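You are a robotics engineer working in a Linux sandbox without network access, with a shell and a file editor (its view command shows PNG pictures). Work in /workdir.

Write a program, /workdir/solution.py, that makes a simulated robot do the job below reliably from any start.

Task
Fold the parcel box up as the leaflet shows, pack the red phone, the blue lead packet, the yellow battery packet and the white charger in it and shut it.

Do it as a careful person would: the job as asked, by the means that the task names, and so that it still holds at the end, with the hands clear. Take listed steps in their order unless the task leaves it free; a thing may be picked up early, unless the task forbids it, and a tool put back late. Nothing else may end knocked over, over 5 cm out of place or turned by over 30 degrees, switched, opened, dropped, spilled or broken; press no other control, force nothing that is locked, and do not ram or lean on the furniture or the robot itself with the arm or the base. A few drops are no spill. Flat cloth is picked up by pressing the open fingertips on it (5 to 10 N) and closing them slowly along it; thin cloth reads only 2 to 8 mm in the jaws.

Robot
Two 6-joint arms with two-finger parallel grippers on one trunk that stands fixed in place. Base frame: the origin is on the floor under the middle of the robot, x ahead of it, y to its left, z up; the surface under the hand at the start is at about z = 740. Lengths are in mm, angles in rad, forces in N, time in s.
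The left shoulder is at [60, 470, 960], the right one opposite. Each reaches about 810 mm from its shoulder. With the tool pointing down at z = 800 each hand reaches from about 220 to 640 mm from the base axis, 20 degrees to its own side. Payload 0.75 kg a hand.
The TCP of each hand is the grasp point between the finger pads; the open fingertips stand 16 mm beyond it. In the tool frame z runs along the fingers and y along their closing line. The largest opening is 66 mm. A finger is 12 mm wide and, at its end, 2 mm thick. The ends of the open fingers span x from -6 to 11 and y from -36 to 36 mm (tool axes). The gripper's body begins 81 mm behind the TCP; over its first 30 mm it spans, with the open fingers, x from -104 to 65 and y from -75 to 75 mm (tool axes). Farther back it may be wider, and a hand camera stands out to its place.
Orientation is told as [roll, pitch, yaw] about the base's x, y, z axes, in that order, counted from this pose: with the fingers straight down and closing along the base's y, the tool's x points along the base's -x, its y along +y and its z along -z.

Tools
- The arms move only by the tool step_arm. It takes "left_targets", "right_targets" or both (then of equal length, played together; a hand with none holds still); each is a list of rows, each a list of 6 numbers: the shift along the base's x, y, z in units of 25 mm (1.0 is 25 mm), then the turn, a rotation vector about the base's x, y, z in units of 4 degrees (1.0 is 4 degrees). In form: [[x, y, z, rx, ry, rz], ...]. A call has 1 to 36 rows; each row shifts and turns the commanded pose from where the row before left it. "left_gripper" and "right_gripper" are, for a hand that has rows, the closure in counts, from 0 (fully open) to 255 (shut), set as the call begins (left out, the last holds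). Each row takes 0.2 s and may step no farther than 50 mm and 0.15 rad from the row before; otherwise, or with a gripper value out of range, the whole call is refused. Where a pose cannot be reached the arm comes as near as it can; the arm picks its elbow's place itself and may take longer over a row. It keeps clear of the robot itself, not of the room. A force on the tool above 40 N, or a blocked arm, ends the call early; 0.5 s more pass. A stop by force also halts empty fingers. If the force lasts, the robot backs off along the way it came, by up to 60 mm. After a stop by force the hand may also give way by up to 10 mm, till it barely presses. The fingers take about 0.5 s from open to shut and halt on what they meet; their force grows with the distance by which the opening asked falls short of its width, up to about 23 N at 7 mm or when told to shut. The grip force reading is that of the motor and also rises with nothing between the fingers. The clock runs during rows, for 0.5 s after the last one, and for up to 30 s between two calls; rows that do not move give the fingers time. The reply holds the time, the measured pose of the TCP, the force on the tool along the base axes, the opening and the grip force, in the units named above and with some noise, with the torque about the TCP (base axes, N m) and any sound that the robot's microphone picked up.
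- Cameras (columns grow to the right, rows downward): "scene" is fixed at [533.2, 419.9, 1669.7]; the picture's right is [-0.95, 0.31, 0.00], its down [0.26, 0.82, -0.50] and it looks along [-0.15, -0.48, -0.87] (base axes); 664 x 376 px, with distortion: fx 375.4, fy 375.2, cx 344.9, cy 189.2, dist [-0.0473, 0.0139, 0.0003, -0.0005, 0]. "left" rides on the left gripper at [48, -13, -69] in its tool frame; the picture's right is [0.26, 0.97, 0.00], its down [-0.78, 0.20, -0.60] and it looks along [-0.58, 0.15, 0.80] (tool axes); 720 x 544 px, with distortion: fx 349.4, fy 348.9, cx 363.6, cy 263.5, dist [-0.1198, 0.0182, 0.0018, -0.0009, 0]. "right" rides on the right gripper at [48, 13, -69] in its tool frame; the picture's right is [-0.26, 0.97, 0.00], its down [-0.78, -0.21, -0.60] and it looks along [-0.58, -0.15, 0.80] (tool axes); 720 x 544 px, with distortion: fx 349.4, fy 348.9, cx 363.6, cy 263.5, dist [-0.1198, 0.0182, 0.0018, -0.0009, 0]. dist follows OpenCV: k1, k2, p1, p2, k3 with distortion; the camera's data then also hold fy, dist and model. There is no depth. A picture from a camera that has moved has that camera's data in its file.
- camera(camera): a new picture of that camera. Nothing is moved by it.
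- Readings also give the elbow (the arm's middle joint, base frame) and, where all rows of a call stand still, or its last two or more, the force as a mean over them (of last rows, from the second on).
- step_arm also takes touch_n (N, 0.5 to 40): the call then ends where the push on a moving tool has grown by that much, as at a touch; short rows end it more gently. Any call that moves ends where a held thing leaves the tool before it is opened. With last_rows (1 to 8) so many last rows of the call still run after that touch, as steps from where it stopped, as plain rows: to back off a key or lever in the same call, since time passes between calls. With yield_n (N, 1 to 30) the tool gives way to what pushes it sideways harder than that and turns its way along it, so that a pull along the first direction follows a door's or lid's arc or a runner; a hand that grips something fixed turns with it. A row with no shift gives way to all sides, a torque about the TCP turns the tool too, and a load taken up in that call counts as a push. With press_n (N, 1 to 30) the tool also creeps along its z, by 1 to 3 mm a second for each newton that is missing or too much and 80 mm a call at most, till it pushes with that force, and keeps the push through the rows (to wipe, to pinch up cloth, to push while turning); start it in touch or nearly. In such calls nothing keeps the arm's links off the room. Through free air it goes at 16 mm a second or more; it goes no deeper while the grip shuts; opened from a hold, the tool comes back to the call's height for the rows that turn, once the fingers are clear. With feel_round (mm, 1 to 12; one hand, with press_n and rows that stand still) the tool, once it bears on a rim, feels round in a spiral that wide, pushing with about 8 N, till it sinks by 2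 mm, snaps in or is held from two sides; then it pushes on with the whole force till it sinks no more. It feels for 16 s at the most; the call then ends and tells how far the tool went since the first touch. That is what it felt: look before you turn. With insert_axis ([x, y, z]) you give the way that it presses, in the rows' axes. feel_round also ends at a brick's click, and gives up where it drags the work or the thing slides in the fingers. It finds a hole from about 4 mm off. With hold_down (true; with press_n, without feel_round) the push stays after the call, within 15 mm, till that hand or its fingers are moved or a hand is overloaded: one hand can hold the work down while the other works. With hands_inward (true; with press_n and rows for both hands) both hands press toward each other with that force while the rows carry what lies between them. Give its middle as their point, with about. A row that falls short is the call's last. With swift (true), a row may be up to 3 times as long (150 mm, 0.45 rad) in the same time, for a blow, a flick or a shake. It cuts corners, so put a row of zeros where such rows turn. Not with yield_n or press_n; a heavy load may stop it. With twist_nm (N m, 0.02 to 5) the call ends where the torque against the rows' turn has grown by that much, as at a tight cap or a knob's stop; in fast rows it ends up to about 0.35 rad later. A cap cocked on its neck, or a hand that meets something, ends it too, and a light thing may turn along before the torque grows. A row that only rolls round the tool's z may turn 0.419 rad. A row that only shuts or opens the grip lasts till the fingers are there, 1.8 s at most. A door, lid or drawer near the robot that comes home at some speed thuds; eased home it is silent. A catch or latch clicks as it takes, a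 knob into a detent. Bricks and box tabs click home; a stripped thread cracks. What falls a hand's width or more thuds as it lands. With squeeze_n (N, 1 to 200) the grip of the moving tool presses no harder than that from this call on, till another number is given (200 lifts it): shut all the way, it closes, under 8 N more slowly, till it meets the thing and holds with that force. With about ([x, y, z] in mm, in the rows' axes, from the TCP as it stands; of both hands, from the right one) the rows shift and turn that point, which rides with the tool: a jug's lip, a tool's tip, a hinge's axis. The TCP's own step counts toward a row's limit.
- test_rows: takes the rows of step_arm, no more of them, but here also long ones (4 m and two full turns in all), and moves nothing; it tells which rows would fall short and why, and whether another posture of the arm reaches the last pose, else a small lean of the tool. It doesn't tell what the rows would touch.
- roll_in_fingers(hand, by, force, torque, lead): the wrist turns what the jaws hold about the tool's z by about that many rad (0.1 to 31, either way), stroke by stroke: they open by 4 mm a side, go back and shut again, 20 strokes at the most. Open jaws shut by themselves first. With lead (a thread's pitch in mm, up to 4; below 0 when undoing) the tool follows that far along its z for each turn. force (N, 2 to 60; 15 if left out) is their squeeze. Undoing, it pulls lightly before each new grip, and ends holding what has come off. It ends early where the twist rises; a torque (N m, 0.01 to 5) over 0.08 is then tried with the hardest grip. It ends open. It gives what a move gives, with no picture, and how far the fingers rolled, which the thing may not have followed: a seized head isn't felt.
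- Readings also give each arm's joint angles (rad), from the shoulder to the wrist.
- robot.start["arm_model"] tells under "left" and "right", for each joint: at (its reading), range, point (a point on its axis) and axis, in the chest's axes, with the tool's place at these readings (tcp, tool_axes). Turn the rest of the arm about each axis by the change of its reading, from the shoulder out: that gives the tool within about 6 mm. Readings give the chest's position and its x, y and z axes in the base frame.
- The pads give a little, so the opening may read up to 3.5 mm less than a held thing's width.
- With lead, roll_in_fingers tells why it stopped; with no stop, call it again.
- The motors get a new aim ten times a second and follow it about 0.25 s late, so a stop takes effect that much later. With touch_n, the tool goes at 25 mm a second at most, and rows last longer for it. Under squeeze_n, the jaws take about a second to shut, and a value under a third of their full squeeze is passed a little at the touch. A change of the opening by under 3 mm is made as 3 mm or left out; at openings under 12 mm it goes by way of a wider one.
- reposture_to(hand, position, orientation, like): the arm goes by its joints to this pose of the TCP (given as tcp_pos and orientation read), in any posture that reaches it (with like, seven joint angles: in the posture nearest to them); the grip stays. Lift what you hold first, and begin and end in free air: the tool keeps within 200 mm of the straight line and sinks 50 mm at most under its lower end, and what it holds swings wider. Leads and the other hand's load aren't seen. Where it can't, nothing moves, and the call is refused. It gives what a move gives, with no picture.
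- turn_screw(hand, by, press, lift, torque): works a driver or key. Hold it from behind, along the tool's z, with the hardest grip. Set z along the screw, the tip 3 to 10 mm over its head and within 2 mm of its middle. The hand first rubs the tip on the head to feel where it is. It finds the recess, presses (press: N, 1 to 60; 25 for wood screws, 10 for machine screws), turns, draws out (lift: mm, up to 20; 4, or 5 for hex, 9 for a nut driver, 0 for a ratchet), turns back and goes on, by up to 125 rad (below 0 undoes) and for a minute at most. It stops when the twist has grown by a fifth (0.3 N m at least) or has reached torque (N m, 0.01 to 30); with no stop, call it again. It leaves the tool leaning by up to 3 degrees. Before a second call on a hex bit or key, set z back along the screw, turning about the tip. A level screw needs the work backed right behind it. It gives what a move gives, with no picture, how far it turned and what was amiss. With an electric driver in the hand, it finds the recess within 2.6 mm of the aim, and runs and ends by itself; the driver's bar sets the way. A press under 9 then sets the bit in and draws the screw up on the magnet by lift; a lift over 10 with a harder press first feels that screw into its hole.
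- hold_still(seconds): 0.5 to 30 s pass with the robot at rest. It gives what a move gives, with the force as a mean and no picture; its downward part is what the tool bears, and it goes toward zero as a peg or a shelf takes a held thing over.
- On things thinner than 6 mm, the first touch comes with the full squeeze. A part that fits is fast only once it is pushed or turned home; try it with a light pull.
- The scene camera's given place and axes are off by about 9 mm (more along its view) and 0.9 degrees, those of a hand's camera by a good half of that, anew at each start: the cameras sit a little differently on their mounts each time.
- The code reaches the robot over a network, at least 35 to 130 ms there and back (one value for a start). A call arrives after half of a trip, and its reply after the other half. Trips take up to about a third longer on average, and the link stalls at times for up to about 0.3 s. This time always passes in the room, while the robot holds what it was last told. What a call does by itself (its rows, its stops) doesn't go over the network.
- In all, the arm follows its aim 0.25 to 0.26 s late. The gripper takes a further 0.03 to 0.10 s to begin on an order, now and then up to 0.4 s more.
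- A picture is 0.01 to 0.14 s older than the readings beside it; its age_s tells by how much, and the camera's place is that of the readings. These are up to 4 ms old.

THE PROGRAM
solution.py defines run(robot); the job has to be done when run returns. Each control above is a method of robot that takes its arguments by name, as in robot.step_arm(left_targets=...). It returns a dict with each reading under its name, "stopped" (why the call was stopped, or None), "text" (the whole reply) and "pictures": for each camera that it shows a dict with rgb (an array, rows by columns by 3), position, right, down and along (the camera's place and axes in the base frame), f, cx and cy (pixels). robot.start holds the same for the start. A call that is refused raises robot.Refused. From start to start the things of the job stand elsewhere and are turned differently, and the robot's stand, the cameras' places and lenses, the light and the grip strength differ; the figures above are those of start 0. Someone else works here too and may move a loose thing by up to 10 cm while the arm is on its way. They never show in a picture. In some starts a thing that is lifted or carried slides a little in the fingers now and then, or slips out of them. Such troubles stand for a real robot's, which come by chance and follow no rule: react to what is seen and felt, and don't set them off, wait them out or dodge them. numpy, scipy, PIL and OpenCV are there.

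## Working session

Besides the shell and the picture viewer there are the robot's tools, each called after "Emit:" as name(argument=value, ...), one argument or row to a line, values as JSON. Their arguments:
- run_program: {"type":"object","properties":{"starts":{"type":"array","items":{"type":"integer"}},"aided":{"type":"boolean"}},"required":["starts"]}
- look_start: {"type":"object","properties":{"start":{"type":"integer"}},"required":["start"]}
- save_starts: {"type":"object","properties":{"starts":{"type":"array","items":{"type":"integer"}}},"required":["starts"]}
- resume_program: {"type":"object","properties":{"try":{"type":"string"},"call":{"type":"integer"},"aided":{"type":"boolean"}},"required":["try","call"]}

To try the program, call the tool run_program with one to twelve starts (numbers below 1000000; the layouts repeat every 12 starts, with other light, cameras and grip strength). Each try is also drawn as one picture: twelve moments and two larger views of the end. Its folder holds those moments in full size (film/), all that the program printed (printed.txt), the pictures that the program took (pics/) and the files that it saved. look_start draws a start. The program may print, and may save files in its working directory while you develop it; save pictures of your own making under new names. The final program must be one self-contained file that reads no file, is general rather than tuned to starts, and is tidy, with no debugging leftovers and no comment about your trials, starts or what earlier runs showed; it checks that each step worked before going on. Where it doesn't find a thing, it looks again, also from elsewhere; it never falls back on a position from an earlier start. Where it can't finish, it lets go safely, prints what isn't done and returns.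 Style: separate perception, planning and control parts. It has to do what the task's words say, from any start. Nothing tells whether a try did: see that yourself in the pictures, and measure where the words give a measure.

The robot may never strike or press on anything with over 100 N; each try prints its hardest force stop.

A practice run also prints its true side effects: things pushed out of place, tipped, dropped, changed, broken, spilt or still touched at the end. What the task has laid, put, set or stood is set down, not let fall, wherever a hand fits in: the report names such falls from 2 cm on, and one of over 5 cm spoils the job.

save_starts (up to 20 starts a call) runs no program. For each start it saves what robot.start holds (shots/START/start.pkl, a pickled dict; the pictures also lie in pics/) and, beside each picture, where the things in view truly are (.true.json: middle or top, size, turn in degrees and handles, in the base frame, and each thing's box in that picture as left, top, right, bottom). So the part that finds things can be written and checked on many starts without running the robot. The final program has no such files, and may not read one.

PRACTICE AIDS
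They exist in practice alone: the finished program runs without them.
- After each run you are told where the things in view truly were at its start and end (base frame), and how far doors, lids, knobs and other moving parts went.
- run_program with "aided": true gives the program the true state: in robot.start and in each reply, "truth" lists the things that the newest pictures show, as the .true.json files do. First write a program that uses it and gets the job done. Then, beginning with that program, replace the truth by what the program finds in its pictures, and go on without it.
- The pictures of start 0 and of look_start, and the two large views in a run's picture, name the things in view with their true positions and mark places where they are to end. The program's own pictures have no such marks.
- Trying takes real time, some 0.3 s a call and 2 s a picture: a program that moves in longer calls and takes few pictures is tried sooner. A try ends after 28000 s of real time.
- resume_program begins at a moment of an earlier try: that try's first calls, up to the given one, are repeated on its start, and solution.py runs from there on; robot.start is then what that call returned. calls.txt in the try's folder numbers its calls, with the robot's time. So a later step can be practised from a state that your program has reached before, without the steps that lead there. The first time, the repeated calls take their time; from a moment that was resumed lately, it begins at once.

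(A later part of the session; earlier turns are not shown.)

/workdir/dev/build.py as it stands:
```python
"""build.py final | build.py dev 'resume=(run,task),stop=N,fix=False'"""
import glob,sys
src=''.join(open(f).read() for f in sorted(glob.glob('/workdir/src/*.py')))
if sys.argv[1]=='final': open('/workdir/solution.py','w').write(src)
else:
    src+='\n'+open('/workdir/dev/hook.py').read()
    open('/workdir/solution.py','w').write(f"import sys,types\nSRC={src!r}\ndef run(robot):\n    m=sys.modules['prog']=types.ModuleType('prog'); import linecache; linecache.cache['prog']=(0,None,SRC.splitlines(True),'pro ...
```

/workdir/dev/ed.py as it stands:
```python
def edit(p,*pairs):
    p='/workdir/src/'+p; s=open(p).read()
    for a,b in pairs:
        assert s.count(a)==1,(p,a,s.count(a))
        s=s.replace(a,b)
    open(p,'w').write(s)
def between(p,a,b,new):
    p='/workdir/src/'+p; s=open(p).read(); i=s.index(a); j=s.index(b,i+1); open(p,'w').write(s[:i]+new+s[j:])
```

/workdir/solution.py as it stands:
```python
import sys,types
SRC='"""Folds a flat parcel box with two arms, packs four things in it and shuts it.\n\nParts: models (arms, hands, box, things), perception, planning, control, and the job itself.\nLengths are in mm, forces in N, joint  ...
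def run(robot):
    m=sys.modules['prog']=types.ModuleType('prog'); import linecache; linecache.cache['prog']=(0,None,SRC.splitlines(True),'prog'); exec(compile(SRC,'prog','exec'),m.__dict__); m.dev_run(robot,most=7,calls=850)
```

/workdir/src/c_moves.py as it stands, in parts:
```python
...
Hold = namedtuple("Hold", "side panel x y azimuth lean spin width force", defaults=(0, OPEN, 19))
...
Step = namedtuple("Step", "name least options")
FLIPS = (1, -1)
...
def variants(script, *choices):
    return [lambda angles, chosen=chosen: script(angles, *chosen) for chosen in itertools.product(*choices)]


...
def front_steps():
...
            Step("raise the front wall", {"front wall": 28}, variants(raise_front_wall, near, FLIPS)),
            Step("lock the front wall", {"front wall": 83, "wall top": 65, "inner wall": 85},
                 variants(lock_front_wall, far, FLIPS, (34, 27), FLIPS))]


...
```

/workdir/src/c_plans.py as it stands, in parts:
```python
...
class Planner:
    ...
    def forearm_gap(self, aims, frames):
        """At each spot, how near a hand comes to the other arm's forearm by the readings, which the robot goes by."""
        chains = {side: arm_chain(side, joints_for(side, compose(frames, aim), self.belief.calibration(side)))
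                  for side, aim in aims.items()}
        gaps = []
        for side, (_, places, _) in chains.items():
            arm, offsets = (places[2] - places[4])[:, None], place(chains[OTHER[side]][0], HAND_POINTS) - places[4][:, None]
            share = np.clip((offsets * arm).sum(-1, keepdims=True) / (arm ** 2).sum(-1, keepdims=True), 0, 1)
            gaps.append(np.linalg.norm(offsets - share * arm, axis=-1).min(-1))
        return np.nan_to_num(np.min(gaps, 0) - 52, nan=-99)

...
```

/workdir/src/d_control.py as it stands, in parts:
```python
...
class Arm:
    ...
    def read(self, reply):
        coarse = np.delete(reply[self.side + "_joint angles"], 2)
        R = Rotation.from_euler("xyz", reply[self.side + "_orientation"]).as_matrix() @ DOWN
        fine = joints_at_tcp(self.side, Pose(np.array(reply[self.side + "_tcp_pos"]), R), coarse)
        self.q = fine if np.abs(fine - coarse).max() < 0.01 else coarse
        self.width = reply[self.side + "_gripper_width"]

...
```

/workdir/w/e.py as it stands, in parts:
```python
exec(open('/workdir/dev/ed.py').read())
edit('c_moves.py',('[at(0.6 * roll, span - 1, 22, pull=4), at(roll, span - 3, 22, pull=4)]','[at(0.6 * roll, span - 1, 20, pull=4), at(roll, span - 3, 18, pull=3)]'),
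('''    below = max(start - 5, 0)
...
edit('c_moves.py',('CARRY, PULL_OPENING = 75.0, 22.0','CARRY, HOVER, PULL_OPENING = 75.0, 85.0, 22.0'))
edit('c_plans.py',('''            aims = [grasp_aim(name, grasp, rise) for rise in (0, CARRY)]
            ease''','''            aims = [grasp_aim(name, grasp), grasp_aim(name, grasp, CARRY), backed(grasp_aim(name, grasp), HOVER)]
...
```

```bash
cd /workdir; python - <<'EOF'
exec(open('/workdir/dev/ed.py').read())
edit('c_plans.py',("np.min(gaps, 0) - 56","np.min(gaps, 0) - 52"))
edit('c_moves.py',('''    near, far = ([Hold("right", "base", 0, y, -90, lean, 0, 12) for lean in (33, 25)] for y in (20, 76))
    return [Step("crease the inner wall", {"inner wall": 55}, variants(crease_inner_wall, near, FLIPS)),''',
'''    near, middle, far = ([Hold("right", "base", 0, y, -90, lean, 0, 12) for lean in (33, 25)] for y in (20, 36, 76))
    return [Step("crease the inner wall", {"inner wall": 55}, variants(crease_inner_wall, near + middle, FLIPS)),'''))
EOF
for s in "0 1 2 3 4 5" "6 7 8 9 10 11"; do OMP_NUM_THREADS=1 python dev/dry2.py $s > w/dry_${s:0:1}.txt & done; wait; cat w/dry_0.txt w/dry_6.txt | grep -v gap/room | cut -c1-130
```

```text
== 0 [ 300. -148.  115.] calls 378 rows 4452 pics 92 t36
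  pull red phone ('left', 200, 35, 0) [638. 121. 116.] -> [608. 104.  86.]
  aside red phone [638. 121. 116.] -> [680. 260.  90.]
  aside blue lead packet [549. 208.  30.] -> [660. 360.  90.]
  aside yellow battery packet [ 607. -122.  151.] -> [ 300. -480.    0.]
  aside white charger [527.  48.  28.] -> [560. 260.   0.]
  drag l front wall60,-110 az225 l15 s0 + r left side-130,0 az225 l30 s0 -> [433.  -2. 172.]
  drag r base60,0 az180 l0 s0 -> [380. -55. 172.]
  drag l base0,0 az90 l15 s180 -> [428.  35. 172.]
  drag l base60,0 az0 l0 s0 -> [416. -25. 172.]
  drag r base0,0 az45 l0 s0 -> [392.   5. 172.]
  drag r back wall60,115 az90 l0 s0 -> [464. 110. 172.]
  drag l back wall60,115 az90 l0 s0 -> [452.  95. 172.]
  drag r back wall60,115 az90 l0 s0 -> [404.  35. 172.]
== 1 [442. -50. 190.] calls 305 rows 3469 pics 83 t21
  drag l inner wall60,-170 az270 l0 s0 + r lid0,170 az270 l0 s0 -> [ 416. -130.  185.]
  drag r base0,0 az270 l0 s0 -> [344. -85. 185.]
  drag r base60,0 az180 l0 s0 -> [440. -10. 185.]
  drag r back wall-60,115 az90 l0 s0 -> [416.  20. 185.]
  drag r back wall60,115 az90 l0 s0 -> [392.  80. 185.]
== 2 [356. -37. 162.] calls 348 rows 3897 pics 90 t32
  aside red phone [319. 237.  72.] -> [340. 500.  90.]
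  aside yellow battery packet [575. 292.  94.] -> [600. 320.  60.]
  aside white charger [442. 218. 138.] -> [520. 420. 150.]
  drag l base60,0 az225 l0 s0 + r lid-60,250 az270 l0 s0 -> [428. 110. 185.]
  drag r back wall60,115 az90 l0 s0 -> [ 416. -145.  185.]
  drag r base60,0 az0 l0 s0 -> [428. -10. 185.]
  drag r back wall-60,115 az90 l0 s0 -> [416.  20. 185.]
  drag r back wall60,115 az90 l0 s0 -> [416. 110. 185.]
  drag l back wall60,115 az270 l0 s0 -> [380.  80. 185.]
== 3 [ 404. -123.  206.] calls 325 rows 3563 pics 85 t27
  drag l front wall60,-110 az180 l0 s0 + r lid0,170 az270 l0 s0 -> [ 428. -130.  180.]
  aside red phone [285. 128.  68.] -> [320. 340. 120.]
  aside yellow battery packet [459. 171. 153.] -> [460. 400. 120.]
  drag r base60,0 az0 l0 s0 -> [428. -10. 180.]
  drag r back wall-60,115 az90 l0 s0 -> [416.  20. 180.]
  drag r back wall60,115 az90 l0 s0 -> [416.  95. 180.]
  drag l back wall60,115 az90 l0 s0 -> [392.  80. 180.]
== 4 [417. -31. 153.] calls 302 rows 3479 pics 81 t20
  drag l inner wall60,-170 az225 l0 s0 + r lid0,170 az270 l0 s0 -> [ 416. -130.  185.]
  drag r base0,0 az270 l0 s0 -> [428. -25. 185.]
  drag r back wall-60,115 az90 l0 s0 -> [416.  20. 185.]
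  drag r back wall60,115 az90 l0 s0 -> [392.  80. 185.]
== 5 [ 349. -114.  190.] calls 336 rows 3682 pics 87 t31
  aside yellow battery packet [460. 106.  34.] -> [480. 180.  60.]
  drag l inner wall-60,-170 az180 l15 s0 + r back wall-60,115 az270 l0 s0 -> [ 428. -100.  180.]
  drag r base0,0 az270 l0 s0 -> [ 404. -115.  180.]
  aside red phone [319. 161.  78.] -> [520. 300.  60.]
  aside yellow battery packet [480. 180.  60.] -> [600. 380.  60.]
  drag r base0,0 az270 l0 s0 -> [416. -25. 180.]
  drag r base-60,0 az180 l15 s180 -> [392.   5. 180.]
  drag r back wall60,115 az90 l0 s0 -> [416.  80. 180.]
  drag r back wall60,115 az90 l0 s0 -> [404.  65. 180.]
== 6 [ 348. -172.  182.] calls 316 rows 3576 pics 82 t25
  drag r base0,0 az270 l0 s0 -> [ 428. -130.  182.]
  aside red phone [325. 131. 112.] -> [560. 280.  90.]
  aside yellow battery packet [516. 135.  78.] -> [560. 400.  60.]
  drag r base60,0 az0 l0 s0 -> [428. -10. 182.]
  drag r back wall-60,115 az90 l0 s0 -> [404.  20. 182.]
  drag r back wall60,115 az90 l0 s0 -> [404.  80. 182.]
== 7 [380.  -5. 188.] calls 302 rows 3405 pics 84 t20
  drag r base0,0 az270 l0 s0 -> [ 428. -130.  188.]
  drag r base0,0 az270 l0 s0 -> [ 392. -175.  188.]
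  drag r base0,0 az270 l0 s0 -> [428. -25. 188.]
  drag r back wall-60,115 az90 l0 s0 -> [404.   5. 188.]
  drag r back wall60,115 az90 l0 s0 -> [380. 110. 188.]
  drag l back wall60,115 az90 l0 s0 -> [368.  95. 188.]
== 8 [ 385. -166.  166.] calls 352 rows 3975 pics 88 t36
  aside red phone [424.  98.  76.] -> [600. 360.  60.]
  aside blue lead packet [431. 278.  22.] -> [300. 420.   0.]
  pull yellow battery packet ('left', 140, 15, 180) [567. 117. 138.] -> [507. 117. 138.]
  aside yellow battery packet [567. 117. 138.] -> [440. 400.  90.]
  aside white charger [278. 235.  38.] -> [660. 220. 270.]
  drag l inner wall60,-170 az225 l0 s0 + r lid0,170 az270 l0 s0 -> [428. 125. 180.]
  drag l base60,0 az0 l0 s0 -> [428.   5. 180.]
  drag r back wall-60,115 az90 l0 s0 -> [404.  20. 180.]
  drag r back wall60,115 az90 l0 s0 -> [416.  95. 180.]
  drag r back wall60,115 az90 l0 s0 -> [404.  65. 180.]
== 9 [439. -56. 178.] calls 312 rows 3557 pics 83 t23
  drag r base0,0 az270 l0 s0 -> [ 416. -130.  178.]
  aside red phone [356. 245.  60.] -> [340. 300.   0.]
  drag r base0,0 az0 l0 s0 -> [416. -10. 178.]
  drag r back wall-60,115 az90 l0 s0 -> [404.  20. 178.]
  drag r back wall60,115 az90 l0 s0 -> [428.  95. 178.]
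  drag r back wall60,115 az90 l0 s0 -> [404.  65. 178.]
== 10 [ 450. -157.  210.] calls 310 rows 3384 pics 83 t24
  drag l inner wall60,-170 az180 l0 s0 + r lid0,170 az270 l0 s0 -> [ 428. -130.  180.]
  aside red phone [377. 120.  84.] -> [380. 380.  90.]
  drag r base0,0 az270 l0 s0 -> [416. -25. 180.]
  drag r base-60,0 az180 l15 s180 -> [392.   5. 180.]
  drag r back wall60,115 az90 l0 s0 -> [416.  95. 180.]
  drag l back wall60,115 az90 l0 s0 -> [392.  80. 180.]
== 11 [ 430. -115.  178.] calls 325 rows 3637 pics 84 t26
  drag r base0,0 az270 l0 s0 -> [ 404. -130.  178.]
  aside red phone [401. 222.  88.] -> [400. 280.  90.]
  aside yellow battery packet [575. 162. -12.] -> [420. 400.   0.]
  drag r base0,0 az270 l0 s0 -> [416. -10. 178.]
  drag r base-60,0 az180 l15 s180 -> [392.   5. 178.]
  drag r back wall60,115 az90 l0 s0 -> [440. 125. 178.]
  drag r back wall60,115 az90 l0 s0 -> [416.  65. 178.]
```

```bash
cd /workdir; python dev/build.py dev 'most=7,calls=850'
```

```text
(no output)
```

Emit:
run_program(
  starts=[0,1,3,8,9,11],
  aided=true,
)

```text
start 0: the program ran to its end; ended at 1022 s after 445 calls; force stops 0; side effects: none; picture: runs/063_start0/film.png
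truly, at the start (base frame, mm): parcel box middle [303.0, -151.0, 741.0], turned 115.0 degrees; red phone middle [639.0, 120.0, 748.0], turned 115.0 degrees; parcel box inside top [302.0, -152.0, 743.0], turned 115.0 degrees; blue lead packet middle [553.0, 205.0, 750.0], turned 30.0 degrees; yellow battery packet middle [612.0, -126.0, 748.0], turned -28.0 degrees; white charger middle [531.0, 45.0, 752.0], turned -153.0 degrees; parcel box front wall middle [402.0, -105.0, 741.0], turned to -0.0 degrees (shut 90.0, open 0.0); parcel box right front ear middle [346.0, 11.0, 741.0], turned to -0.0 degrees (shut 90.0, open 0.0); parcel box left side middle [358.0, -268.0, 741.0], turned to 0.0 degrees (shut 90.0, open 0.0); parcel box back wall middle [204.0, -198.0, 741.0], turned to -0.0 degrees (shut 90.0, open 0.0); parcel box wall top middle [430.0, -92.0, 741.0], turned to -0.0 degrees (shut 90.0, open 0.0); parcel box right side middle [249.0, -35.0, 741.0], turned to 0.0 degrees (shut 90.0, open 0.0); parcel box left front ear middle [455.0, -223.0, 741.0], turned to -0.0 degrees (shut 90.0, open 0.0); parcel box inner wall middle [458.0, -79.0, 741.0], turned to -0.0 degrees (shut 90.0, open 0.0); parcel box left back ear middle [261.0, -314.0, 741.0], turned to 0.0 degrees (shut 90.0, open 0.0); parcel box right back ear middle [151.0, -80.0, 741.0], turned to 0.0 degrees (shut 90.0, open 0.0)
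truly, at the end (base frame, mm): parcel box middle [419.0, -21.0, 741.0], turned 173.0 degrees; red phone middle [683.0, 262.0, 748.0], turned 90.0 degrees; parcel box inside top [419.0, -23.0, 743.0], turned 173.0 degrees; blue lead packet middle [653.0, 362.0, 750.0], turned 90.0 degrees; yellow battery packet middle [301.0, -506.0, 748.0], turned 179.0 degrees; white charger middle [564.0, 262.0, 752.0], turned 180.0 degrees; parcel box lid flap middle [383.0, -332.0, 742.0], turned to 0.1 degrees (shut 90.0, open 0.0); box leaflet middle [605.0, -436.0, 873.0], turned -131.0 degrees; parcel box right lid wing middle [276.0, -223.0, 742.0], turned to 0.3 degrees (shut 90.0, open 0.0); parcel box lid middle [394.0, -233.0, 742.0], turned to -1.1 degrees (shut 90.0, open 0.0)
truly, parts that move: parcel box front wall turns from 90 (shut) to 0 (open) degrees: -0 at the start, -0.2 to 90.6 on the way, 43.7 at the end; parcel box right front ear turns from 90 (shut) to 0 (open) degrees: -0 at the start, -62 to 156.4 on the way, 90.5 at the end; parcel box left side turns from 90 (shut) to 0 (open) degrees: 0 at the start, -0.1 to 158.4 on the way, 78.5 at the end; parcel box back wall turns from 90 (shut) to 0 (open) degrees: -0 at the start, -1.2 to 0.8 on the way, 0.8 at the end; parcel box wall top turns from 90 (shut) to 0 (open) degrees: -0 at the start, -0 to 71.2 on the way, 40.7 at the end; parcel box right side turns from 90 (shut) to 0 (open) degrees: 0 at the start, 0 to 156 on the way, 80.9 at the end; parcel box left front ear turns from 90 (shut) to 0 (open) degrees: -0 at the start, -68 to 156 on the way, 89.7 at the end; parcel box inner wall turns from 90 (shut) to 0 (open) degrees: -0 at the start, -3.8 to 154.6 on the way, 67.7 at the end
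Trying again: the left arm is held up.
Trying again: the left arm is held up.
Trying again: the left arm is held up.
Trying again: the left arm is held up.
FAILED in 9 Trouble('could not lock the front wall')

start 1: the program ran to its end; ended at 1257 s after 532 calls; force stops 0; side effects: none; picture: runs/063_start1/film.png
truly, at the start (base frame, mm): parcel box middle [444.0, -53.0, 741.0], turned -171.0 degrees; red phone middle [352.0, 239.0, 748.0], turned -94.0 degrees; parcel box inside top [444.0, -55.0, 743.0], turned -171.0 degrees; blue lead packet middle [389.0, 374.0, 750.0], turned 129.0 degrees; yellow battery packet middle [508.0, 243.0, 748.0], turned 152.0 degrees; white charger middle [536.0, 360.0, 752.0], turned 126.0 degrees; parcel box right side middle [316.0, -74.0, 741.0], turned to 0.0 degrees (shut 90.0, open 0.0); parcel box right front ear middle [299.0, 32.0, 741.0], turned to -0.0 degrees (shut 90.0, open 0.0); parcel box right back ear middle [334.0, -181.0, 741.0], turned to 0.0 degrees (shut 90.0, open 0.0); parcel box front wall middle [426.0, 54.0, 741.0], turned to -0.0 degrees (shut 90.0, open 0.0); parcel box back wall middle [462.0, -161.0, 741.0], turned to -0.0 degrees (shut 90.0, open 0.0); parcel box wall top middle [421.0, 85.0, 741.0], turned to -0.0 degrees (shut 90.0, open 0.0); parcel box inner wall middle [416.0, 115.0, 741.0], turned to -0.0 degrees (shut 90.0, open 0.0); parcel box left side middle [571.0, -32.0, 741.0], turned to 0.0 degrees (shut 90.0, open 0.0); parcel box right lid wing middle [362.0, -286.0, 741.0], turned to 0.0 degrees (shut 90.0, open 0.0); parcel box lid middle [479.0, -264.0, 741.0], turned to 0.0 degrees (shut 90.0, open 0.0)
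truly, at the end (base frame, mm): parcel box middle [405.0, 91.0, 741.0], turned 169.0 degrees; parcel box inside top [405.0, 89.0, 743.0], turned 169.0 degrees; parcel box wall top middle [420.0, 168.0, 797.0], turned to 81.6 degrees (shut 90.0, open 0.0); parcel box front wall middle [420.0, 171.0, 769.0], turned to 89.5 degrees (shut 90.0, open 0.0); parcel box inner wall middle [419.0, 164.0, 770.0], turned to 97.6 degrees (shut 90.0, open 0.0)
truly, parts that move: parcel box right side turns from 90 (shut) to 0 (open) degrees: 0 at the start, 0 to 147.7 on the way, 89.7 at the end; parcel box right front ear turns from 90 (shut) to 0 (open) degrees: -0 at the start, -13.7 to 157 on the way, 89.6 at the end; parcel box right back ear turns from 90 (shut) to 0 (open) degrees: 0 at the start, -30.8 to 157.4 on the way, 89.9 at the end; parcel box front wall turns from 90 (shut) to 0 (open) degrees: -0 at the start, -0.2 to 90.5 on the way, 89.5 at the end; parcel box back wall turns from 90 (shut) to 0 (open) degrees: -0 at the start, -0.9 to 90.5 on the way, 87.9 at the end; parcel box wall top turns from 90 (shut) to 0 (open) degrees: -0 at the start, -0.2 to 82.6 on the way, 81.6 at the end; parcel box inner wall turns from 90 (shut) to 0 (open) degrees: -0 at the start, -3.3 to 154.6 on the way, 97.6 at the end; parcel box left side turns from 90 (shut) to 0 (open) degrees: 0 at the start, 0 to 158.4 on the way, 89.7 at the end
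Trying again: the right arm is held up.
DONE

start 3: the program ran to its end; ended at 1190 s after 507 calls; force stops 1, the hardest at 40 N; side effects: none; picture: runs/063_start3/film.png
truly, at the start (base frame, mm): parcel box middle [401.0, -126.0, 741.0], turned -155.0 degrees; red phone middle [287.0, 128.0, 748.0], turned -112.0 degrees; parcel box inside top [402.0, -128.0, 743.0], turned -155.0 degrees; blue lead packet middle [357.0, 233.0, 750.0], turned -67.0 degrees; yellow battery packet middle [460.0, 168.0, 748.0], turned -28.0 degrees; white charger middle [515.0, 287.0, 752.0], turned -12.0 degrees; parcel box right front ear middle [239.0, -84.0, 741.0], turned to -0.0 degrees (shut 90.0, open 0.0); parcel box front wall middle [354.0, -27.0, 741.0], turned to -0.0 degrees (shut 90.0, open 0.0); parcel box wall top middle [341.0, 1.0, 741.0], turned to -0.0 degrees (shut 90.0, open 0.0); parcel box inner wall middle [328.0, 28.0, 741.0], turned to -0.0 degrees (shut 90.0, open 0.0); parcel box right side middle [284.0, -181.0, 741.0], turned to 0.0 degrees (shut 90.0, open 0.0); parcel box left front ear middle [472.0, 26.0, 741.0], turned to -0.0 degrees (shut 90.0, open 0.0); parcel box right back ear middle [330.0, -278.0, 741.0], turned to 0.0 degrees (shut 90.0, open 0.0); parcel box left side middle [518.0, -71.0, 741.0], turned to 0.0 degrees (shut 90.0, open 0.0); parcel box back wall middle [448.0, -225.0, 741.0], turned to -0.0 degrees (shut 90.0, open 0.0); parcel box left back ear middle [564.0, -168.0, 741.0], turned to 0.0 degrees (shut 90.0, open 0.0)
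truly, at the end (base frame, mm): parcel box middle [408.0, 62.0, 741.0], turned 177.0 degrees; parcel box inside top [408.0, 60.0, 743.0], turned 177.0 degrees; parcel box wall top middle [412.0, 140.0, 797.0], turned to 83.7 degrees (shut 90.0, open 0.0)
truly, parts that move: parcel box right front ear turns from 90 (shut) to 0 (open) degrees: -0 at the start, -43.2 to 155.2 on the way, 89.6 at the end; parcel box front wall turns from 90 (shut) to 0 (open) degrees: -0 at the start, -0.2 to 90.6 on the way, 89.5 at the end; parcel box wall top turns from 90 (shut) to 0 (open) degrees: -0 at the start, -0 to 84.7 on the way, 83.7 at the end; parcel box inner wall turns from 90 (shut) to 0 (open) degrees: -0 at the start, -3.5 to 154.6 on the way, 95.5 at the end; parcel box right side turns from 90 (shut) to 0 (open) degrees: 0 at the start, 0 to 150.6 on the way, 88.9 at the end; parcel box left front ear turns from 90 (shut) to 0 (open) degrees: -0 at the start, -67 to 154.6 on the way, 89.6 at the end; parcel box right back ear turns from 90 (shut) to 0 (open) degrees: 0 at the start, -43.1 to 155.6 on the way, 89.8 at the end; parcel box left side turns from 90 (shut) to 0 (open) degrees: 0 at the start, 0 to 157.6 on the way, 89.7 at the end
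Trying again: stopped in row 12 (left hand): the force on the tool passed its limit at 40 N.
DONE

start 8: the program ran to its end; ended at 1422 s after 595 calls; force stops 1, the hardest at 40 N; side effects: none; picture: runs/063_start8/film.png
truly, at the start (base frame, mm): parcel box middle [379.0, -165.0, 741.0], turned 166.0 degrees; red phone middle [420.0, 102.0, 748.0], turned -102.0 degrees; parcel box inside top [379.0, -167.0, 743.0], turned 166.0 degrees; blue lead packet middle [426.0, 278.0, 750.0], turned 21.0 degrees; yellow battery packet middle [565.0, 122.0, 748.0], turned -43.0 degrees; white charger middle [275.0, 238.0, 752.0], turned -142.0 degrees; parcel box right front ear middle [279.0, -30.0, 741.0], turned to -0.0 degrees (shut 90.0, open 0.0); parcel box right side middle [254.0, -135.0, 741.0], turned to 0.0 degrees (shut 90.0, open 0.0); parcel box front wall middle [405.0, -59.0, 741.0], turned to -0.0 degrees (shut 90.0, open 0.0); parcel box wall top middle [412.0, -29.0, 741.0], turned to -0.0 degrees (shut 90.0, open 0.0); parcel box inner wall middle [419.0, 1.0, 741.0], turned to -0.0 degrees (shut 90.0, open 0.0); parcel box right back ear middle [229.0, -239.0, 741.0], turned to 0.0 degrees (shut 90.0, open 0.0); parcel box back wall middle [354.0, -271.0, 741.0], turned to -0.0 degrees (shut 90.0, open 0.0); parcel box left front ear middle [530.0, -91.0, 741.0], turned to -0.0 degrees (shut 90.0, open 0.0); parcel box left side middle [505.0, -195.0, 741.0], turned to 0.0 degrees (shut 90.0, open 0.0); parcel box right lid wing middle [214.0, -348.0, 741.0], turned to 0.0 degrees (shut 90.0, open 0.0)
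truly, at the end (base frame, mm): parcel box middle [433.0, 84.0, 741.0], turned 169.0 degrees; parcel box lid flap middle [422.0, 32.0, 946.0], turned to 31.7 degrees (shut 90.0, open 0.0); parcel box wall top middle [449.0, 161.0, 797.0], turned to 79.8 degrees (shut 90.0, open 0.0)
truly, parts that move: parcel box right front ear turns from 90 (shut) to 0 (open) degrees: -0 at the start, -44.4 to 155.3 on the way, 89.6 at the end; parcel box right side turns from 90 (shut) to 0 (open) degrees: 0 at the start, 0 to 150.9 on the way, 91.4 at the end; parcel box front wall turns from 90 (shut) to 0 (open) degrees: -0 at the start, -0.2 to 90.5 on the way, 89.6 at the end; parcel box wall top turns from 90 (shut) to 0 (open) degrees: -0 at the start, -0.1 to 82.4 on the way, 79.8 at the end; parcel box inner wall turns from 90 (shut) to 0 (open) degrees: -0 at the start, -4.4 to 154.6 on the way, 99.3 at the end; parcel box right back ear turns from 90 (shut) to 0 (open) degrees: 0 at the start, -44.4 to 155.2 on the way, 89 at the end; parcel box back wall turns from 90 (shut) to 0 (open) degrees: -0 at the start, -1 to 90.5 on the way, 52.1 at the end; parcel box left front ear turns from 90 (shut) to 0 (open) degrees: -0 at the start, -68.5 to 158 on the way, 89.6 at the end
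Trying again: stopped in row 7 (left hand): the held thing left the tool.
Trying again: stopped in row 8 (left hand): the force on the tool passed its limit at 40 N.
Trying again: the box can't be made out.
Trying again: the right arm is held up.
Trying again: the right arm is held up.
FAILED in 15 Trouble('could not shut the lid')

start 9: the program ran to its end; ended at 1116 s after 456 calls; force stops 0; side effects: none; picture: runs/063_start9/film.png
truly, at the start (base frame, mm): parcel box middle [432.0, -58.0, 741.0], turned 178.0 degrees; red phone middle [352.0, 243.0, 748.0], turned -120.0 degrees; parcel box inside top [432.0, -60.0, 743.0], turned 178.0 degrees; blue lead packet middle [475.0, 364.0, 750.0], turned 57.0 degrees; yellow battery packet middle [589.0, 261.0, 748.0], turned 152.0 degrees; white charger middle [463.0, 276.0, 752.0], turned 46.0 degrees; parcel box right side middle [303.0, -53.0, 741.0], turned to 0.0 degrees (shut 90.0, open 0.0); parcel box right front ear middle [307.0, 55.0, 741.0], turned to -0.0 degrees (shut 90.0, open 0.0); parcel box right back ear middle [298.0, -160.0, 741.0], turned to 0.0 degrees (shut 90.0, open 0.0); parcel box front wall middle [436.0, 51.0, 741.0], turned to -0.0 degrees (shut 90.0, open 0.0); parcel box wall top middle [437.0, 82.0, 741.0], turned to -0.0 degrees (shut 90.0, open 0.0); parcel box inner wall middle [438.0, 112.0, 741.0], turned to -0.0 degrees (shut 90.0, open 0.0); parcel box back wall middle [427.0, -167.0, 741.0], turned to -0.0 degrees (shut 90.0, open 0.0); parcel box right lid wing middle [305.0, -270.0, 741.0], turned to 0.0 degrees (shut 90.0, open 0.0); parcel box left side middle [561.0, -63.0, 741.0], turned to 0.0 degrees (shut 90.0, open 0.0); parcel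 box left front ear middle [565.0, 44.0, 741.0], turned to -0.0 degrees (shut 90.0, open 0.0)
truly, at the end (base frame, mm): parcel box middle [398.0, 60.0, 741.0], turned 174.0 degrees; parcel box inside top [398.0, 59.0, 743.0], turned 174.0 degrees; parcel box wall top middle [406.0, 138.0, 797.0], turned to 83.3 degrees (shut 90.0, open 0.0)
truly, parts that move: parcel box right side turns from 90 (shut) to 0 (open) degrees: 0 at the start, 0 to 152.8 on the way, 90.4 at the end; parcel box right front ear turns from 90 (shut) to 0 (open) degrees: -0 at the start, -52.2 to 154.1 on the way, 89.6 at the end; parcel box right back ear turns from 90 (shut) to 0 (open) degrees: 0 at the start, -52.2 to 156.1 on the way, 89.5 at the end; parcel box front wall turns from 90 (shut) to 0 (open) degrees: -0 at the start, -0.2 to 90.6 on the way, 89.5 at the end; parcel box wall top turns from 90 (shut) to 0 (open) degrees: -0 at the start, -0 to 84.3 on the way, 83.3 at the end; parcel box inner wall turns from 90 (shut) to 0 (open) degrees: -0 at the start, -2.5 to 154.6 on the way, 95.9 at the end; parcel box back wall turns from 90 (shut) to 0 (open) degrees: -0 at the start, -0.7 to 90.5 on the way, 87.9 at the end; parcel box right lid wing turns from 90 (shut) to 0 (open) degrees: 0 at the start, 0 to 171.7 on the way, 99.9 at the end
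DONE

start 11: the program ran to its end; ended at 1171 s after 479 calls; force stops 2, the hardest at 40 N; side effects: none; picture: runs/063_start11/film.png
truly, at the start (base frame, mm): parcel box middle [431.0, -116.0, 741.0], turned 178.0 degrees; red phone middle [404.0, 221.0, 748.0], turned 88.0 degrees; parcel box inside top [430.0, -118.0, 743.0], turned 178.0 degrees; blue lead packet middle [607.0, 268.0, 750.0], turned 153.0 degrees; yellow battery packet middle [577.0, 161.0, 748.0], turned 170.0 degrees; white charger middle [546.0, 387.0, 752.0], turned -101.0 degrees; parcel box right side middle [301.0, -111.0, 741.0], turned to 0.0 degrees (shut 90.0, open 0.0); parcel box right front ear middle [305.0, -4.0, 741.0], turned to -0.0 degrees (shut 90.0, open 0.0); parcel box right back ear middle [298.0, -219.0, 741.0], turned to 0.0 degrees (shut 90.0, open 0.0); parcel box front wall middle [434.0, -7.0, 741.0], turned to -0.0 degrees (shut 90.0, open 0.0); parcel box wall top middle [436.0, 24.0, 741.0], turned to -0.0 degrees (shut 90.0, open 0.0); parcel box inner wall middle [437.0, 54.0, 741.0], turned to -0.0 degrees (shut 90.0, open 0.0); parcel box back wall middle [427.0, -225.0, 741.0], turned to -0.0 degrees (shut 90.0, open 0.0); parcel box right lid wing middle [305.0, -328.0, 741.0], turned to 0.0 degrees (shut 90.0, open 0.0); parcel box left side middle [560.0, -121.0, 741.0], turned to 0.0 degrees (shut 90.0, open 0.0); parcel box left front ear middle [563.0, -13.0, 741.0], turned to -0.0 degrees (shut 90.0, open 0.0)
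truly, at the end (base frame, mm): parcel box middle [406.0, 68.0, 741.0], turned 178.0 degrees; parcel box inside top [406.0, 67.0, 743.0], turned 178.0 degrees; parcel box wall top middle [408.0, 147.0, 797.0], turned to 80.5 degrees (shut 90.0, open 0.0)
truly, parts that move: parcel box right side turns from 90 (shut) to 0 (open) degrees: 0 at the start, 0 to 145.5 on the way, 88.7 at the end; parcel box right front ear turns from 90 (shut) to 0 (open) degrees: -0 at the start, -25.5 to 155.2 on the way, 89.6 at the end; parcel box right back ear turns from 90 (shut) to 0 (open) degrees: 0 at the start, -25.4 to 158 on the way, 89.9 at the end; parcel box front wall turns from 90 (shut) to 0 (open) degrees: -0 at the start, -0.2 to 90.6 on the way, 89.6 at the end; parcel box wall top turns from 90 (shut) to 0 (open) degrees: -0 at the start, -0 to 81.4 on the way, 80.5 at the end; parcel box inner wall turns from 90 (shut) to 0 (open) degrees: -0 at the start, -4.3 to 154.6 on the way, 98.7 at the end; parcel box back wall turns from 90 (shut) to 0 (open) degrees: -0 at the start, -0.9 to 90.5 on the way, 87.9 at the end; parcel box right lid wing turns from 90 (shut) to 0 (open) degrees: 0 at the start, 0 to 169.8 on the way, 99.1 at the end
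Trying again: stopped in row 9 (left hand): the force on the tool passed its limit at 40 N.
Trying again: stopped in row 5 (right hand): the force on the tool passed its limit at 40 N.
Trying again: the fingers missed the yellow battery packet.
Trying again: the yellow battery packet has been moved.
DONE
```

```bash
cd /workdir; cat dev/lg.py; grep -n "^==\|TROUBLE\| ! " runs/063_start0/log.txt | cut -c1-260 | tail -40
```

```text
"""compact log: lg.py RUN_startS [from [to]] [-t] (t: without tip lines)"""
import sys,re
a=[x for x in sys.argv[2:] if x!='-t']; lo=int(a[0]) if a else 0; hi=int(a[1]) if len(a)>1 else 9999; n=0
for l in open(f'/workdir/runs/{sys.argv[1]}/log.txt'):
    m=re.search(r'#(\d+)',l); n=int(m.group(1)) if m else n
    if not lo<=n<=hi or l.startswith('  ') or '-t' in sys.argv and re.match(r'#\d+   ',l): continue
    l=re.sub(r' (rs|ls|rbe|lbe|rfe|lfe|fw)=(8[6-9]|9[0-4])(\((8[5-9]|9[0-5])\))?(?= |$)| wt=8[56](\(8\d\))?| iw=9[34](\(9\d\))?(?= |$)','',l.rstrip())
    l=re.sub(r'array|(?<=\d)\.(?=[ \],])| ff\[0\. 0\. 0\.\]|; the comm.*|\(the read.*','',l).replace('-0 ','0 ').replace('-0]','0]'); l=re.sub(r'\[ +','[',re.sub(' +',' ',l)); print(l[:170])
1:== 0 find the box and the things #0 t0
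6:== 1 fold up the right side #14 t57
85:== 2 fold up the left side #113 t358
124:== 3 turn in the right back ear #156 t473
146:== 4 turn in the left back ear #181 t561
158:== 5 turn in the right front ear #194 t617
173:== 6 turn in the left front ear #210 t669
195:== 7 crease the inner wall #235 t754
216:== 8 raise the front wall #257 t828
229:== 9 lock the front wall #271 t878
246:#290 ! stopped in row 4 (left hand): the held thing left the tool; the commanded pose is now the  []
248:#292 ! stopped in row 2 (left hand): the held thing left the tool; the commanded pose is now the  []
302:#350 TROUBLE the left arm is held up
332:#389 TROUBLE the left arm is held up
348:#407 TROUBLE the left arm is held up
367:#431 TROUBLE the left arm is held up
387:== end #443 t1365
```

```bash
cd /workdir; python dev/lg.py 063_start0 271 392
```

```text
#271 look l ok d[-4 2 0] fw=45 wt=10 iw=29
== 9 lock the front wall #271 t878
#272 r [0 63 82] e[0 0 0] F[-5 -7 -5] w12 g0
#275 look r ok d[-3 2 0] fw=44 wt=10 iw=29
#276 r [0 -3 11] e[0 0 0] F[-2 -4 2] w66 g0
#277 r [0 -3 3] e[0 0 0] F[3 6 16] ff[0 0 -12] w66 g0
#277 hold [('right', 'base', 0, 0, 270, 0, 0)] [384 -23 173]
#279 r [1 -3 93] e[1 0 1] F[2 2 -5] w66 g0
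#280 look r ok d[-3 3 1] fw=42(45) wt=10 iw=29
#280 drag [('right', 'base', 0, 0, 270, 0, 0)] [383 -23 173] [416 -25 173] got [414 -24 172]
#282 look r ok d[-5 3 0] fw=42(45)
#283 r [-1 71 15] e[-1 2 0] F[-2 -1 2] w12 g0
#284 r [1 70 8] e[1 1 1] F[2 1 23] ff[0 0 -19] w12 g0
#284 hold [('right', 'base', 0, 76, -90, 33, 0)] [412 -24 171]
#286 look l ok d[-5 4 1] fw=42 wt=10 iw=29(27)
#287 l [-14 -169 71] e[1 1 0] F[-1 1 2] w44 g0
#288 l [-17 -72 54] e[-2 2 5] F[0 -1 6] w43 g0
#289 l [-16 -64 52] e[-1 2 3] F[8 -9 5] ff[0 3 -2] w36 g2
#290 ! stopped in row 4 (left hand): the held thing left the tool
#291 l [-17 -67 42] e[-1 2 2] F[-4 -1 9] ff[0 3 -2] w32 g3
#292 ! stopped in row 2 (left hand): the held thing left the tool
#293 l [-16 -71 35] e[-1 0 1] F[3 -7 7] ff[0 3 -2] w26 g3
#294 l [-17 -73 31] e[-2 2 5] F[6 -8 9] ff[0 3 -2] w18 g4
#295 l [-17 -74 29] e[-2 4 8] F[7 -8 9] ff[0 2 0] w13 g18
#296 l [-17 -76 28] e[-2 1 4] F[1 -2 15] ff[0 0 -8] w11 g23
#297 r [2 120 78] e[1 0 -5] F[-5 -5 -4] w12 g0
#299 look r ok d[-3 3 1] wt=59 iw=120(121?)
#300 r [88 -77 66] e[0 3 -3] F[2 14 1] w0 g18
#301 r [87 -80 62] e[-1 0 2] F[1 16 25] ff[0 0 -22] w0 g18
#302 l [-15 -78 25] e[0 -1 1] F[12 -10 15] ff[0 0 -8] w9 g13
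#303 l [-14 -78 20] e[1 -1 -4] F[5 -3 8] ff[0 0 -8] w9 g6
#304 l [-14 -78 19] e[1 -1 -4] F[1 0 9] ff[0 0 -8] w9 g5
#305 l [-14 -78 16] e[1 -2 -8] F[-3 3 5] ff[0 0 -8] w9 g3
#306 l [-14 -79 16] e[1 -2 -8] F[0 1 8] ff[0 0 -8] w9 g11
#307 l [-14 -79 15] e[1 -2 -8] F[0 0 6] ff[0 0 -8] w9 g3
#308 l [-14 -79 15] e[1 -2 -8] F[1 1 8] ff[0 0 -8] w8 g23
#309 r [88 -37 92] e[0 -1 1] F[-1 -14 -2] w0 g18
#310 r [89 -78 68] e[1 2 -1] F[0 9 3] w0 g19
#311 r [88 -80 61] e[0 0 2] F[3 17 27] ff[0 0 -25] w0 g18
#312 l [-14 -79 15] e[1 -2 -8] F[1 -1 8] ff[0 0 -8] w9 g12
#313 l [-14 -79 15] e[1 -2 -8] F[0 1 7] ff[0 0 -8] w9 g7
#314 l [-14 -79 15] e[1 -2 -8] F[1 0 7] ff[0 0 -8] w9 g5
#315 l [-14 -79 15] e[1 -2 -8] F[5 -3 5] ff[0 0 -8] w9 g3
#316 l [-14 -79 15] e[2 -2 -9] F[6 -4 6] ff[0 0 -8] w9 g11
#317 l [-14 -79 14] e[1 -2 -9] F[5 -4 5] ff[0 0 -8] w9 g3
#318 l [-14 -79 14] e[1 -3 -9] F[5 -4 6] ff[0 0 -8] w8 g23
#319 r [87 -36 91] e[-1 -1 0] F[-1 -15 -3] w0 g19
#320 r [89 -78 69] e[1 2 -1] F[1 9 2] w0 g18
#321 r [89 -80 61] e[1 0 2] F[1 -2 31] ff[0 0 -27] w0 g18
#322 l [-14 -79 14] e[1 -2 -9] F[5 -4 6] ff[0 0 -8] w9 g12
#323 l [-14 -79 14] e[1 -2 -9] F[6 -4 6] ff[0 0 -8] w9 g8
#324 l [-14 -79 14] e[1 -2 -9] F[5 -4 6] ff[0 0 -8] w9 g5
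#325 l [-14 -79 14] e[1 -3 -9] F[6 -3 5] ff[0 0 -8] w9 g2
#326 l [-14 -79 14] e[1 -3 -9] F[6 -4 5] ff[0 0 -8] w9 g10
#327 l [-14 -79 14] e[1 -3 -9] F[5 -2 6] ff[0 0 -8] w9 g3
#328 l [-14 -79 14] e[1 -3 -9] F[-9 6 12] ff[0 0 -8] w8 g23
#329 r [87 -36 92] e[-1 -1 1] F[-2 -15 -3] w0 g18
#331 look r ok d[-3 4 0] wt=70(58) iw=110(121)
#332 r [0 70 15] e[0 0 0] F[2 4 4] w12 g0
#333 r [-1 69 8] e[-1 -1 1] F[-3 -3 26] ff[0 0 -19] w12 g0
#334 l [-15 -109 148] e[0 -2 -4] F[0 0 -4] w66 g0
#335 look l ok d[-3 3 0] fw=52 wt=41(38?) iw=68(64?)
#337 look l ok d[-4 3 0] fw=52 iw=68(65)
#338 r [0 117 81] e[0 -1 -2] F[-5 -6 -4] w12 g0
#340 look r ok d[-4 4 0] fw=52 iw=68(65)
#341 r [0 69 16] e[0 0 1] F[4 6 4] w12 g0
#342 r [0 69 8] e[0 0 1] F[-2 0 22] ff[0 0 -19] w12 g0
#342 hold [('right', 'base', 0, 76, -90, 33, 0)] [415 -20 171]
#344 look l ok d[-2 4 0] fw=52 wt=41 iw=68
#345 l [-15 -117 71] e[0 0 0] F[-2 1 3] w44 g0
#346 l [-25 -76 66] e[-10 -1 17] F[-1 -6 16] w44 g0
#347 l [-25 -63 67] e[-10 4 18] F[1 -5 13] ff[0 3 -2] w34 g0
#348 l [-25 -59 65] e[-10 10 25] F[-8 3 21] ff[0 3 -2] w30 g0
#350 l [-28 -59 69] e[-13 11 36] F[0 0 -3] ff[0 3 -2] w25 g0
#350 TROUBLE the left arm is held up
#351 l [-19 -86 148] e[2 1 -2] F[1 -1 -4] w66 g0
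#352 r [1 118 82] e[0 -1 0] F[-5 -6 -4] w66 g0
#353 look l ok d[4 0 -1] fw=43(34) wt=41(42?) iw=68(67?)
#354 look l ok d[3 0 -1] fw=43(34) wt=41(42?) iw=68(67?)
#356 look l ok d[3 0 -1] wt=41(42?) iw=68(67?) rs=81(92) ls=78(87)
#358 look l ok d[2 0 -1] wt=41(42?) iw=68(67?) rs=81(93) ls=78(86)
#360 look l ok d[2 -1 -1] rs=81(94) ls=78(85)
#362 look l ok d[1 -1 -1] wt=41(56) iw=68(64) rs=81(94) ls=78(84)
#365 look l ok d[0 0 -1] fw=43(39) wt=41(54) iw=68(64) rs=81(95) ls=78(83)
#366 l [64 0 11] e[1 0 0] F[-2 2 2] w13 g0
#367 l [64 -1 1] e[1 -1 -2] F[3 -3 16] ff[0 0 -12] w12 g0
#369 look r ok d[-2 4 0] fw=43(39) wt=41(54) iw=68(64) rs=81(95)
#370 r [-59 247 10] e[1 0 0] F[-2 -1 2] w12 g0
#371 r [-59 247 3] e[1 0 0] F[-1 0 22] ff[0 0 -12] w12 g0
#371 hold [('left', 'base', 60, 0, 0, 0, 0), ('right', 'lid', -60, 250, 270, 0, 0)] [416 -19 171]
#374 l [62 -3 93] e[0 0 1] F[0 0 -4] w13 g0
#375 r [-59 247 93] e[1 0 0] F[1 1 -6] w12 g0
#376 look l ok d[-4 3 1] fw=44(38) wt=40(53) iw=67(64) rs=81(88)
#376 drag [('left', 'base', 60, 0, 0, 0, 0), ('right', 'lid', -60, 250, 270, 0, 0)] [419 -24 170] [416 -25 175] got [415 -24 176]
#379 look r ok d[-3 2 0] fw=44(40) iw=67(63) rs=81(87) ls=78
#380 r [2 71 14] e[2 1 -1] F[0 1 3] w12 g0
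#381 r [1 70 7] e[1 1 0] F[1 1 20] ff[0 0 -19] w12 g0
#381 hold [('right', 'base', 0, 76, -90, 33, 0)] [416 -25 175]
#383 look l ok d[-2 1 0] fw=44 wt=40(48) iw=67(61) rs=81(86) ls=78
#384 l [-14 -129 62] e[1 1 -1] F[-2 0 3] w43 g0
#385 l [-16 -69 67] e[-1 6 17] F[10 -8 19] w43 g0
#386 l [-16 -56 65] e[-1 10 17] F[7 -7 13] ff[0 3 -2] w34 g0
#387 l [-16 -56 64] e[-1 12 24] F[0 0 26] ff[0 3 -2] w30 g0
#389 l [-16 -55 66] e[-1 16 33] F[-6 4 -3] ff[0 3 -2] w25 g0
#389 TROUBLE the left arm is held up
#390 l [-14 -83 147] e[0 -1 -1] F[0 -1 -3] w66 g0
#391 r [1 118 82] e[0 0 -1] F[-7 -5 -4] w66 g0
#392 look l ok d[-3 1 0] fw=44 wt=41(48?) iw=68(61?)
```

```bash
cd /workdir; for r in 063_start1 063_start3 063_start8 063_start9 063_start11; do echo $r; a=$(grep "^== 9" runs/$r/log.txt | sed 's/.*#\([0-9]*\).*/\1/'); b=$(grep "^== 10" runs/$r/log.txt | sed 's/.*#\([0-9]*\).*/\1/'); python dev/lg.py $r $a $b | awk '/ff\[0 3 -2\] w1[6-9]/{p=1} p' | head -24; done
```

```text
063_start1
#230 l [-17 -71 37] e[-2 3 11] F[11 -13 12] ff[0 3 -2] w19 g6
#231 l [-17 -74 35] e[-2 4 14] F[11 -12 12] ff[0 2 0] w13 g18
#232 l [-17 -76 33] e[-2 1 10] F[7 -7 17] ff[0 0 -8] w9 g26
#233 r [1 120 82] e[0 0 -1] F[-7 -5 -4] w12 g0
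#235 look r ok d[-5 5 0] wt=59 iw=120(121?)
#236 r [88 -79 66] e[0 1 -3] F[2 12 1] w0 g18
#237 r [89 -81 59] e[1 0 0] F[-1 -9 25] ff[0 0 -22] w0 g18
#238 l [-18 -76 30] e[-3 0 7] F[-6 4 10] ff[0 0 -8] w9 g14
#239 ! ['heard: click, click']
#239 l [-18 -76 29] e[-3 0 6] F[-6 5 10] ff[0 0 -8] w9 g9
#240 r [89 -80 57] e[1 1 -1] F[0 2 24] ff[0 0 -22] w0 g17
#241 l [-15 -79 27] e[0 0 4] F[-2 2 -3] w30 g0
#242 r [87 -37 91] e[-1 -2 0] F[-2 -14 -3] w0 g18
#244 l [-15 -79 118] e[0 -1 1] F[2 -2 -5] w30 g0
#245 look l ok d[-5 4 0] wt=83(86) iw=97(93)
== 10 raise the back wall #245 t834
063_start3
#238 l [-17 -73 27] e[-2 2 1] F[-7 1 11] ff[0 3 -2] w18 g7
#239 l [-17 -76 25] e[-2 2 4] F[8 -11 7] ff[0 2 0] w10 g20
#240 l [-17 -77 24] e[-2 -1 1] F[8 -9 15] ff[0 0 -8] w8 g33
#241 r [3 120 78] e[1 2 -4] F[-7 -4 -4] w12 g0
#243 look r ok d[-1 5 1] wt=59 iw=121(121?)
#244 r [89 -79 67] e[1 1 -2] F[3 11 1] w0 g23
#245 r [88 -81 60] e[0 0 1] F[-2 -3 25] ff[0 0 -22] w0 g23
#246 l [-16 -77 22] e[-1 -1 -1] F[7 -6 12] ff[0 0 -8] w9 g14
#247 ! ['heard: click, click']
#247 l [-16 -77 20] e[-1 0 -3] F[-3 3 10] ff[0 0 -8] w9 g7
#248 r [88 -80 57] e[0 1 -1] F[-1 -1 24] ff[0 0 -22] w0 g23
#249 l [-15 -79 19] e[1 -1 -4] F[-11 11 -3] w30 g0
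#250 r [88 -36 91] e[0 -1 0] F[-4 -11 -2] w0 g23
#252 l [-16 -80 112] e[-1 -1 -4] F[0 1 -4] w30 g0
#253 look l ok d[-1 5 0]
== 10 raise the back wall #253 t800
063_start8
#276 l [-17 -72 30] e[-2 2 4] F[9 -11 10] ff[0 3 -2] w19 g5
#277 l [-17 -74 29] e[-2 4 7] F[6 -9 9] ff[0 2 0] w14 g16
#278 l [-17 -76 27] e[-2 1 4] F[9 -8 17] ff[0 0 -8] w12 g13
#279 r [0 119 78] e[0 0 -5] F[-7 -6 -4] w12 g0
#281 look r ok d[4 0 0] wt=59 iw=120(121?)
#282 r [89 -78 66] e[1 2 -3] F[4 15 1] w0 g18
#283 r [88 -79 60] e[0 1 1] F[0 7 26] ff[0 0 -22] w0 g16
#284 ! ['heard: click, click']
#284 l [-16 -78 23] e[-1 -1 0] F[8 -8 13] ff[0 0 -8] w9 g12
#285 r [88 -78 58] e[0 2 0] F[3 10 26] ff[0 0 -22] w0 g16
#286 l [-15 -80 21] e[1 -1 -2] F[-11 11 -4] w30 g0
#287 r [88 -36 93] e[0 -1 2] F[-4 -14 -2] w0 g17
#289 l [-14 -80 114] e[1 -2 -2] F[1 0 -5] w30 g0
#290 look l ok d[5 -1 0] wt=82(86) iw=97(93)
== 10 raise the back wall #290 t877
063_start9
#217 l [-18 -74 32] e[-3 1 6] F[9 -15 12] ff[0 3 -2] w17 g9
#218 l [-18 -76 30] e[-3 2 9] F[8 -13 12] ff[0 2 0] w12 g17
#219 l [-18 -78 29] e[-3 -1 5] F[8 -11 18] ff[0 0 -8] w9 g28
#220 r [2 119 79] e[1 1 -3] F[-7 -4 -4] w12 g0
#222 look r ok d[5 2 0] wt=59 iw=120(121?)
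#223 r [89 -80 69] e[1 1 -1] F[1 7 2] w0 g22
#224 r [88 -80 60] e[0 0 1] F[2 5 25] ff[0 0 -22] w0 g21
#225 ! ['heard: click, click']
#225 l [-18 -78 25] e[-3 -2 2] F[9 -11 15] ff[0 0 -8] w9 g13
#226 r [88 -79 58] e[0 1 0] F[-1 -2 26] ff[0 0 -22] w0 g22
#227 l [-15 -80 20] e[0 -1 -3] F[-9 9 -4] w30 g0
#228 r [87 -36 92] e[-1 0 1] F[-2 -12 -3] w0 g22
#230 l [-14 -81 112] e[1 -3 -4] F[2 -2 -5] w30 g0
#231 look l ok d[6 2 0] wt=84 iw=95
== 10 raise the back wall #231 t733
063_start11
```

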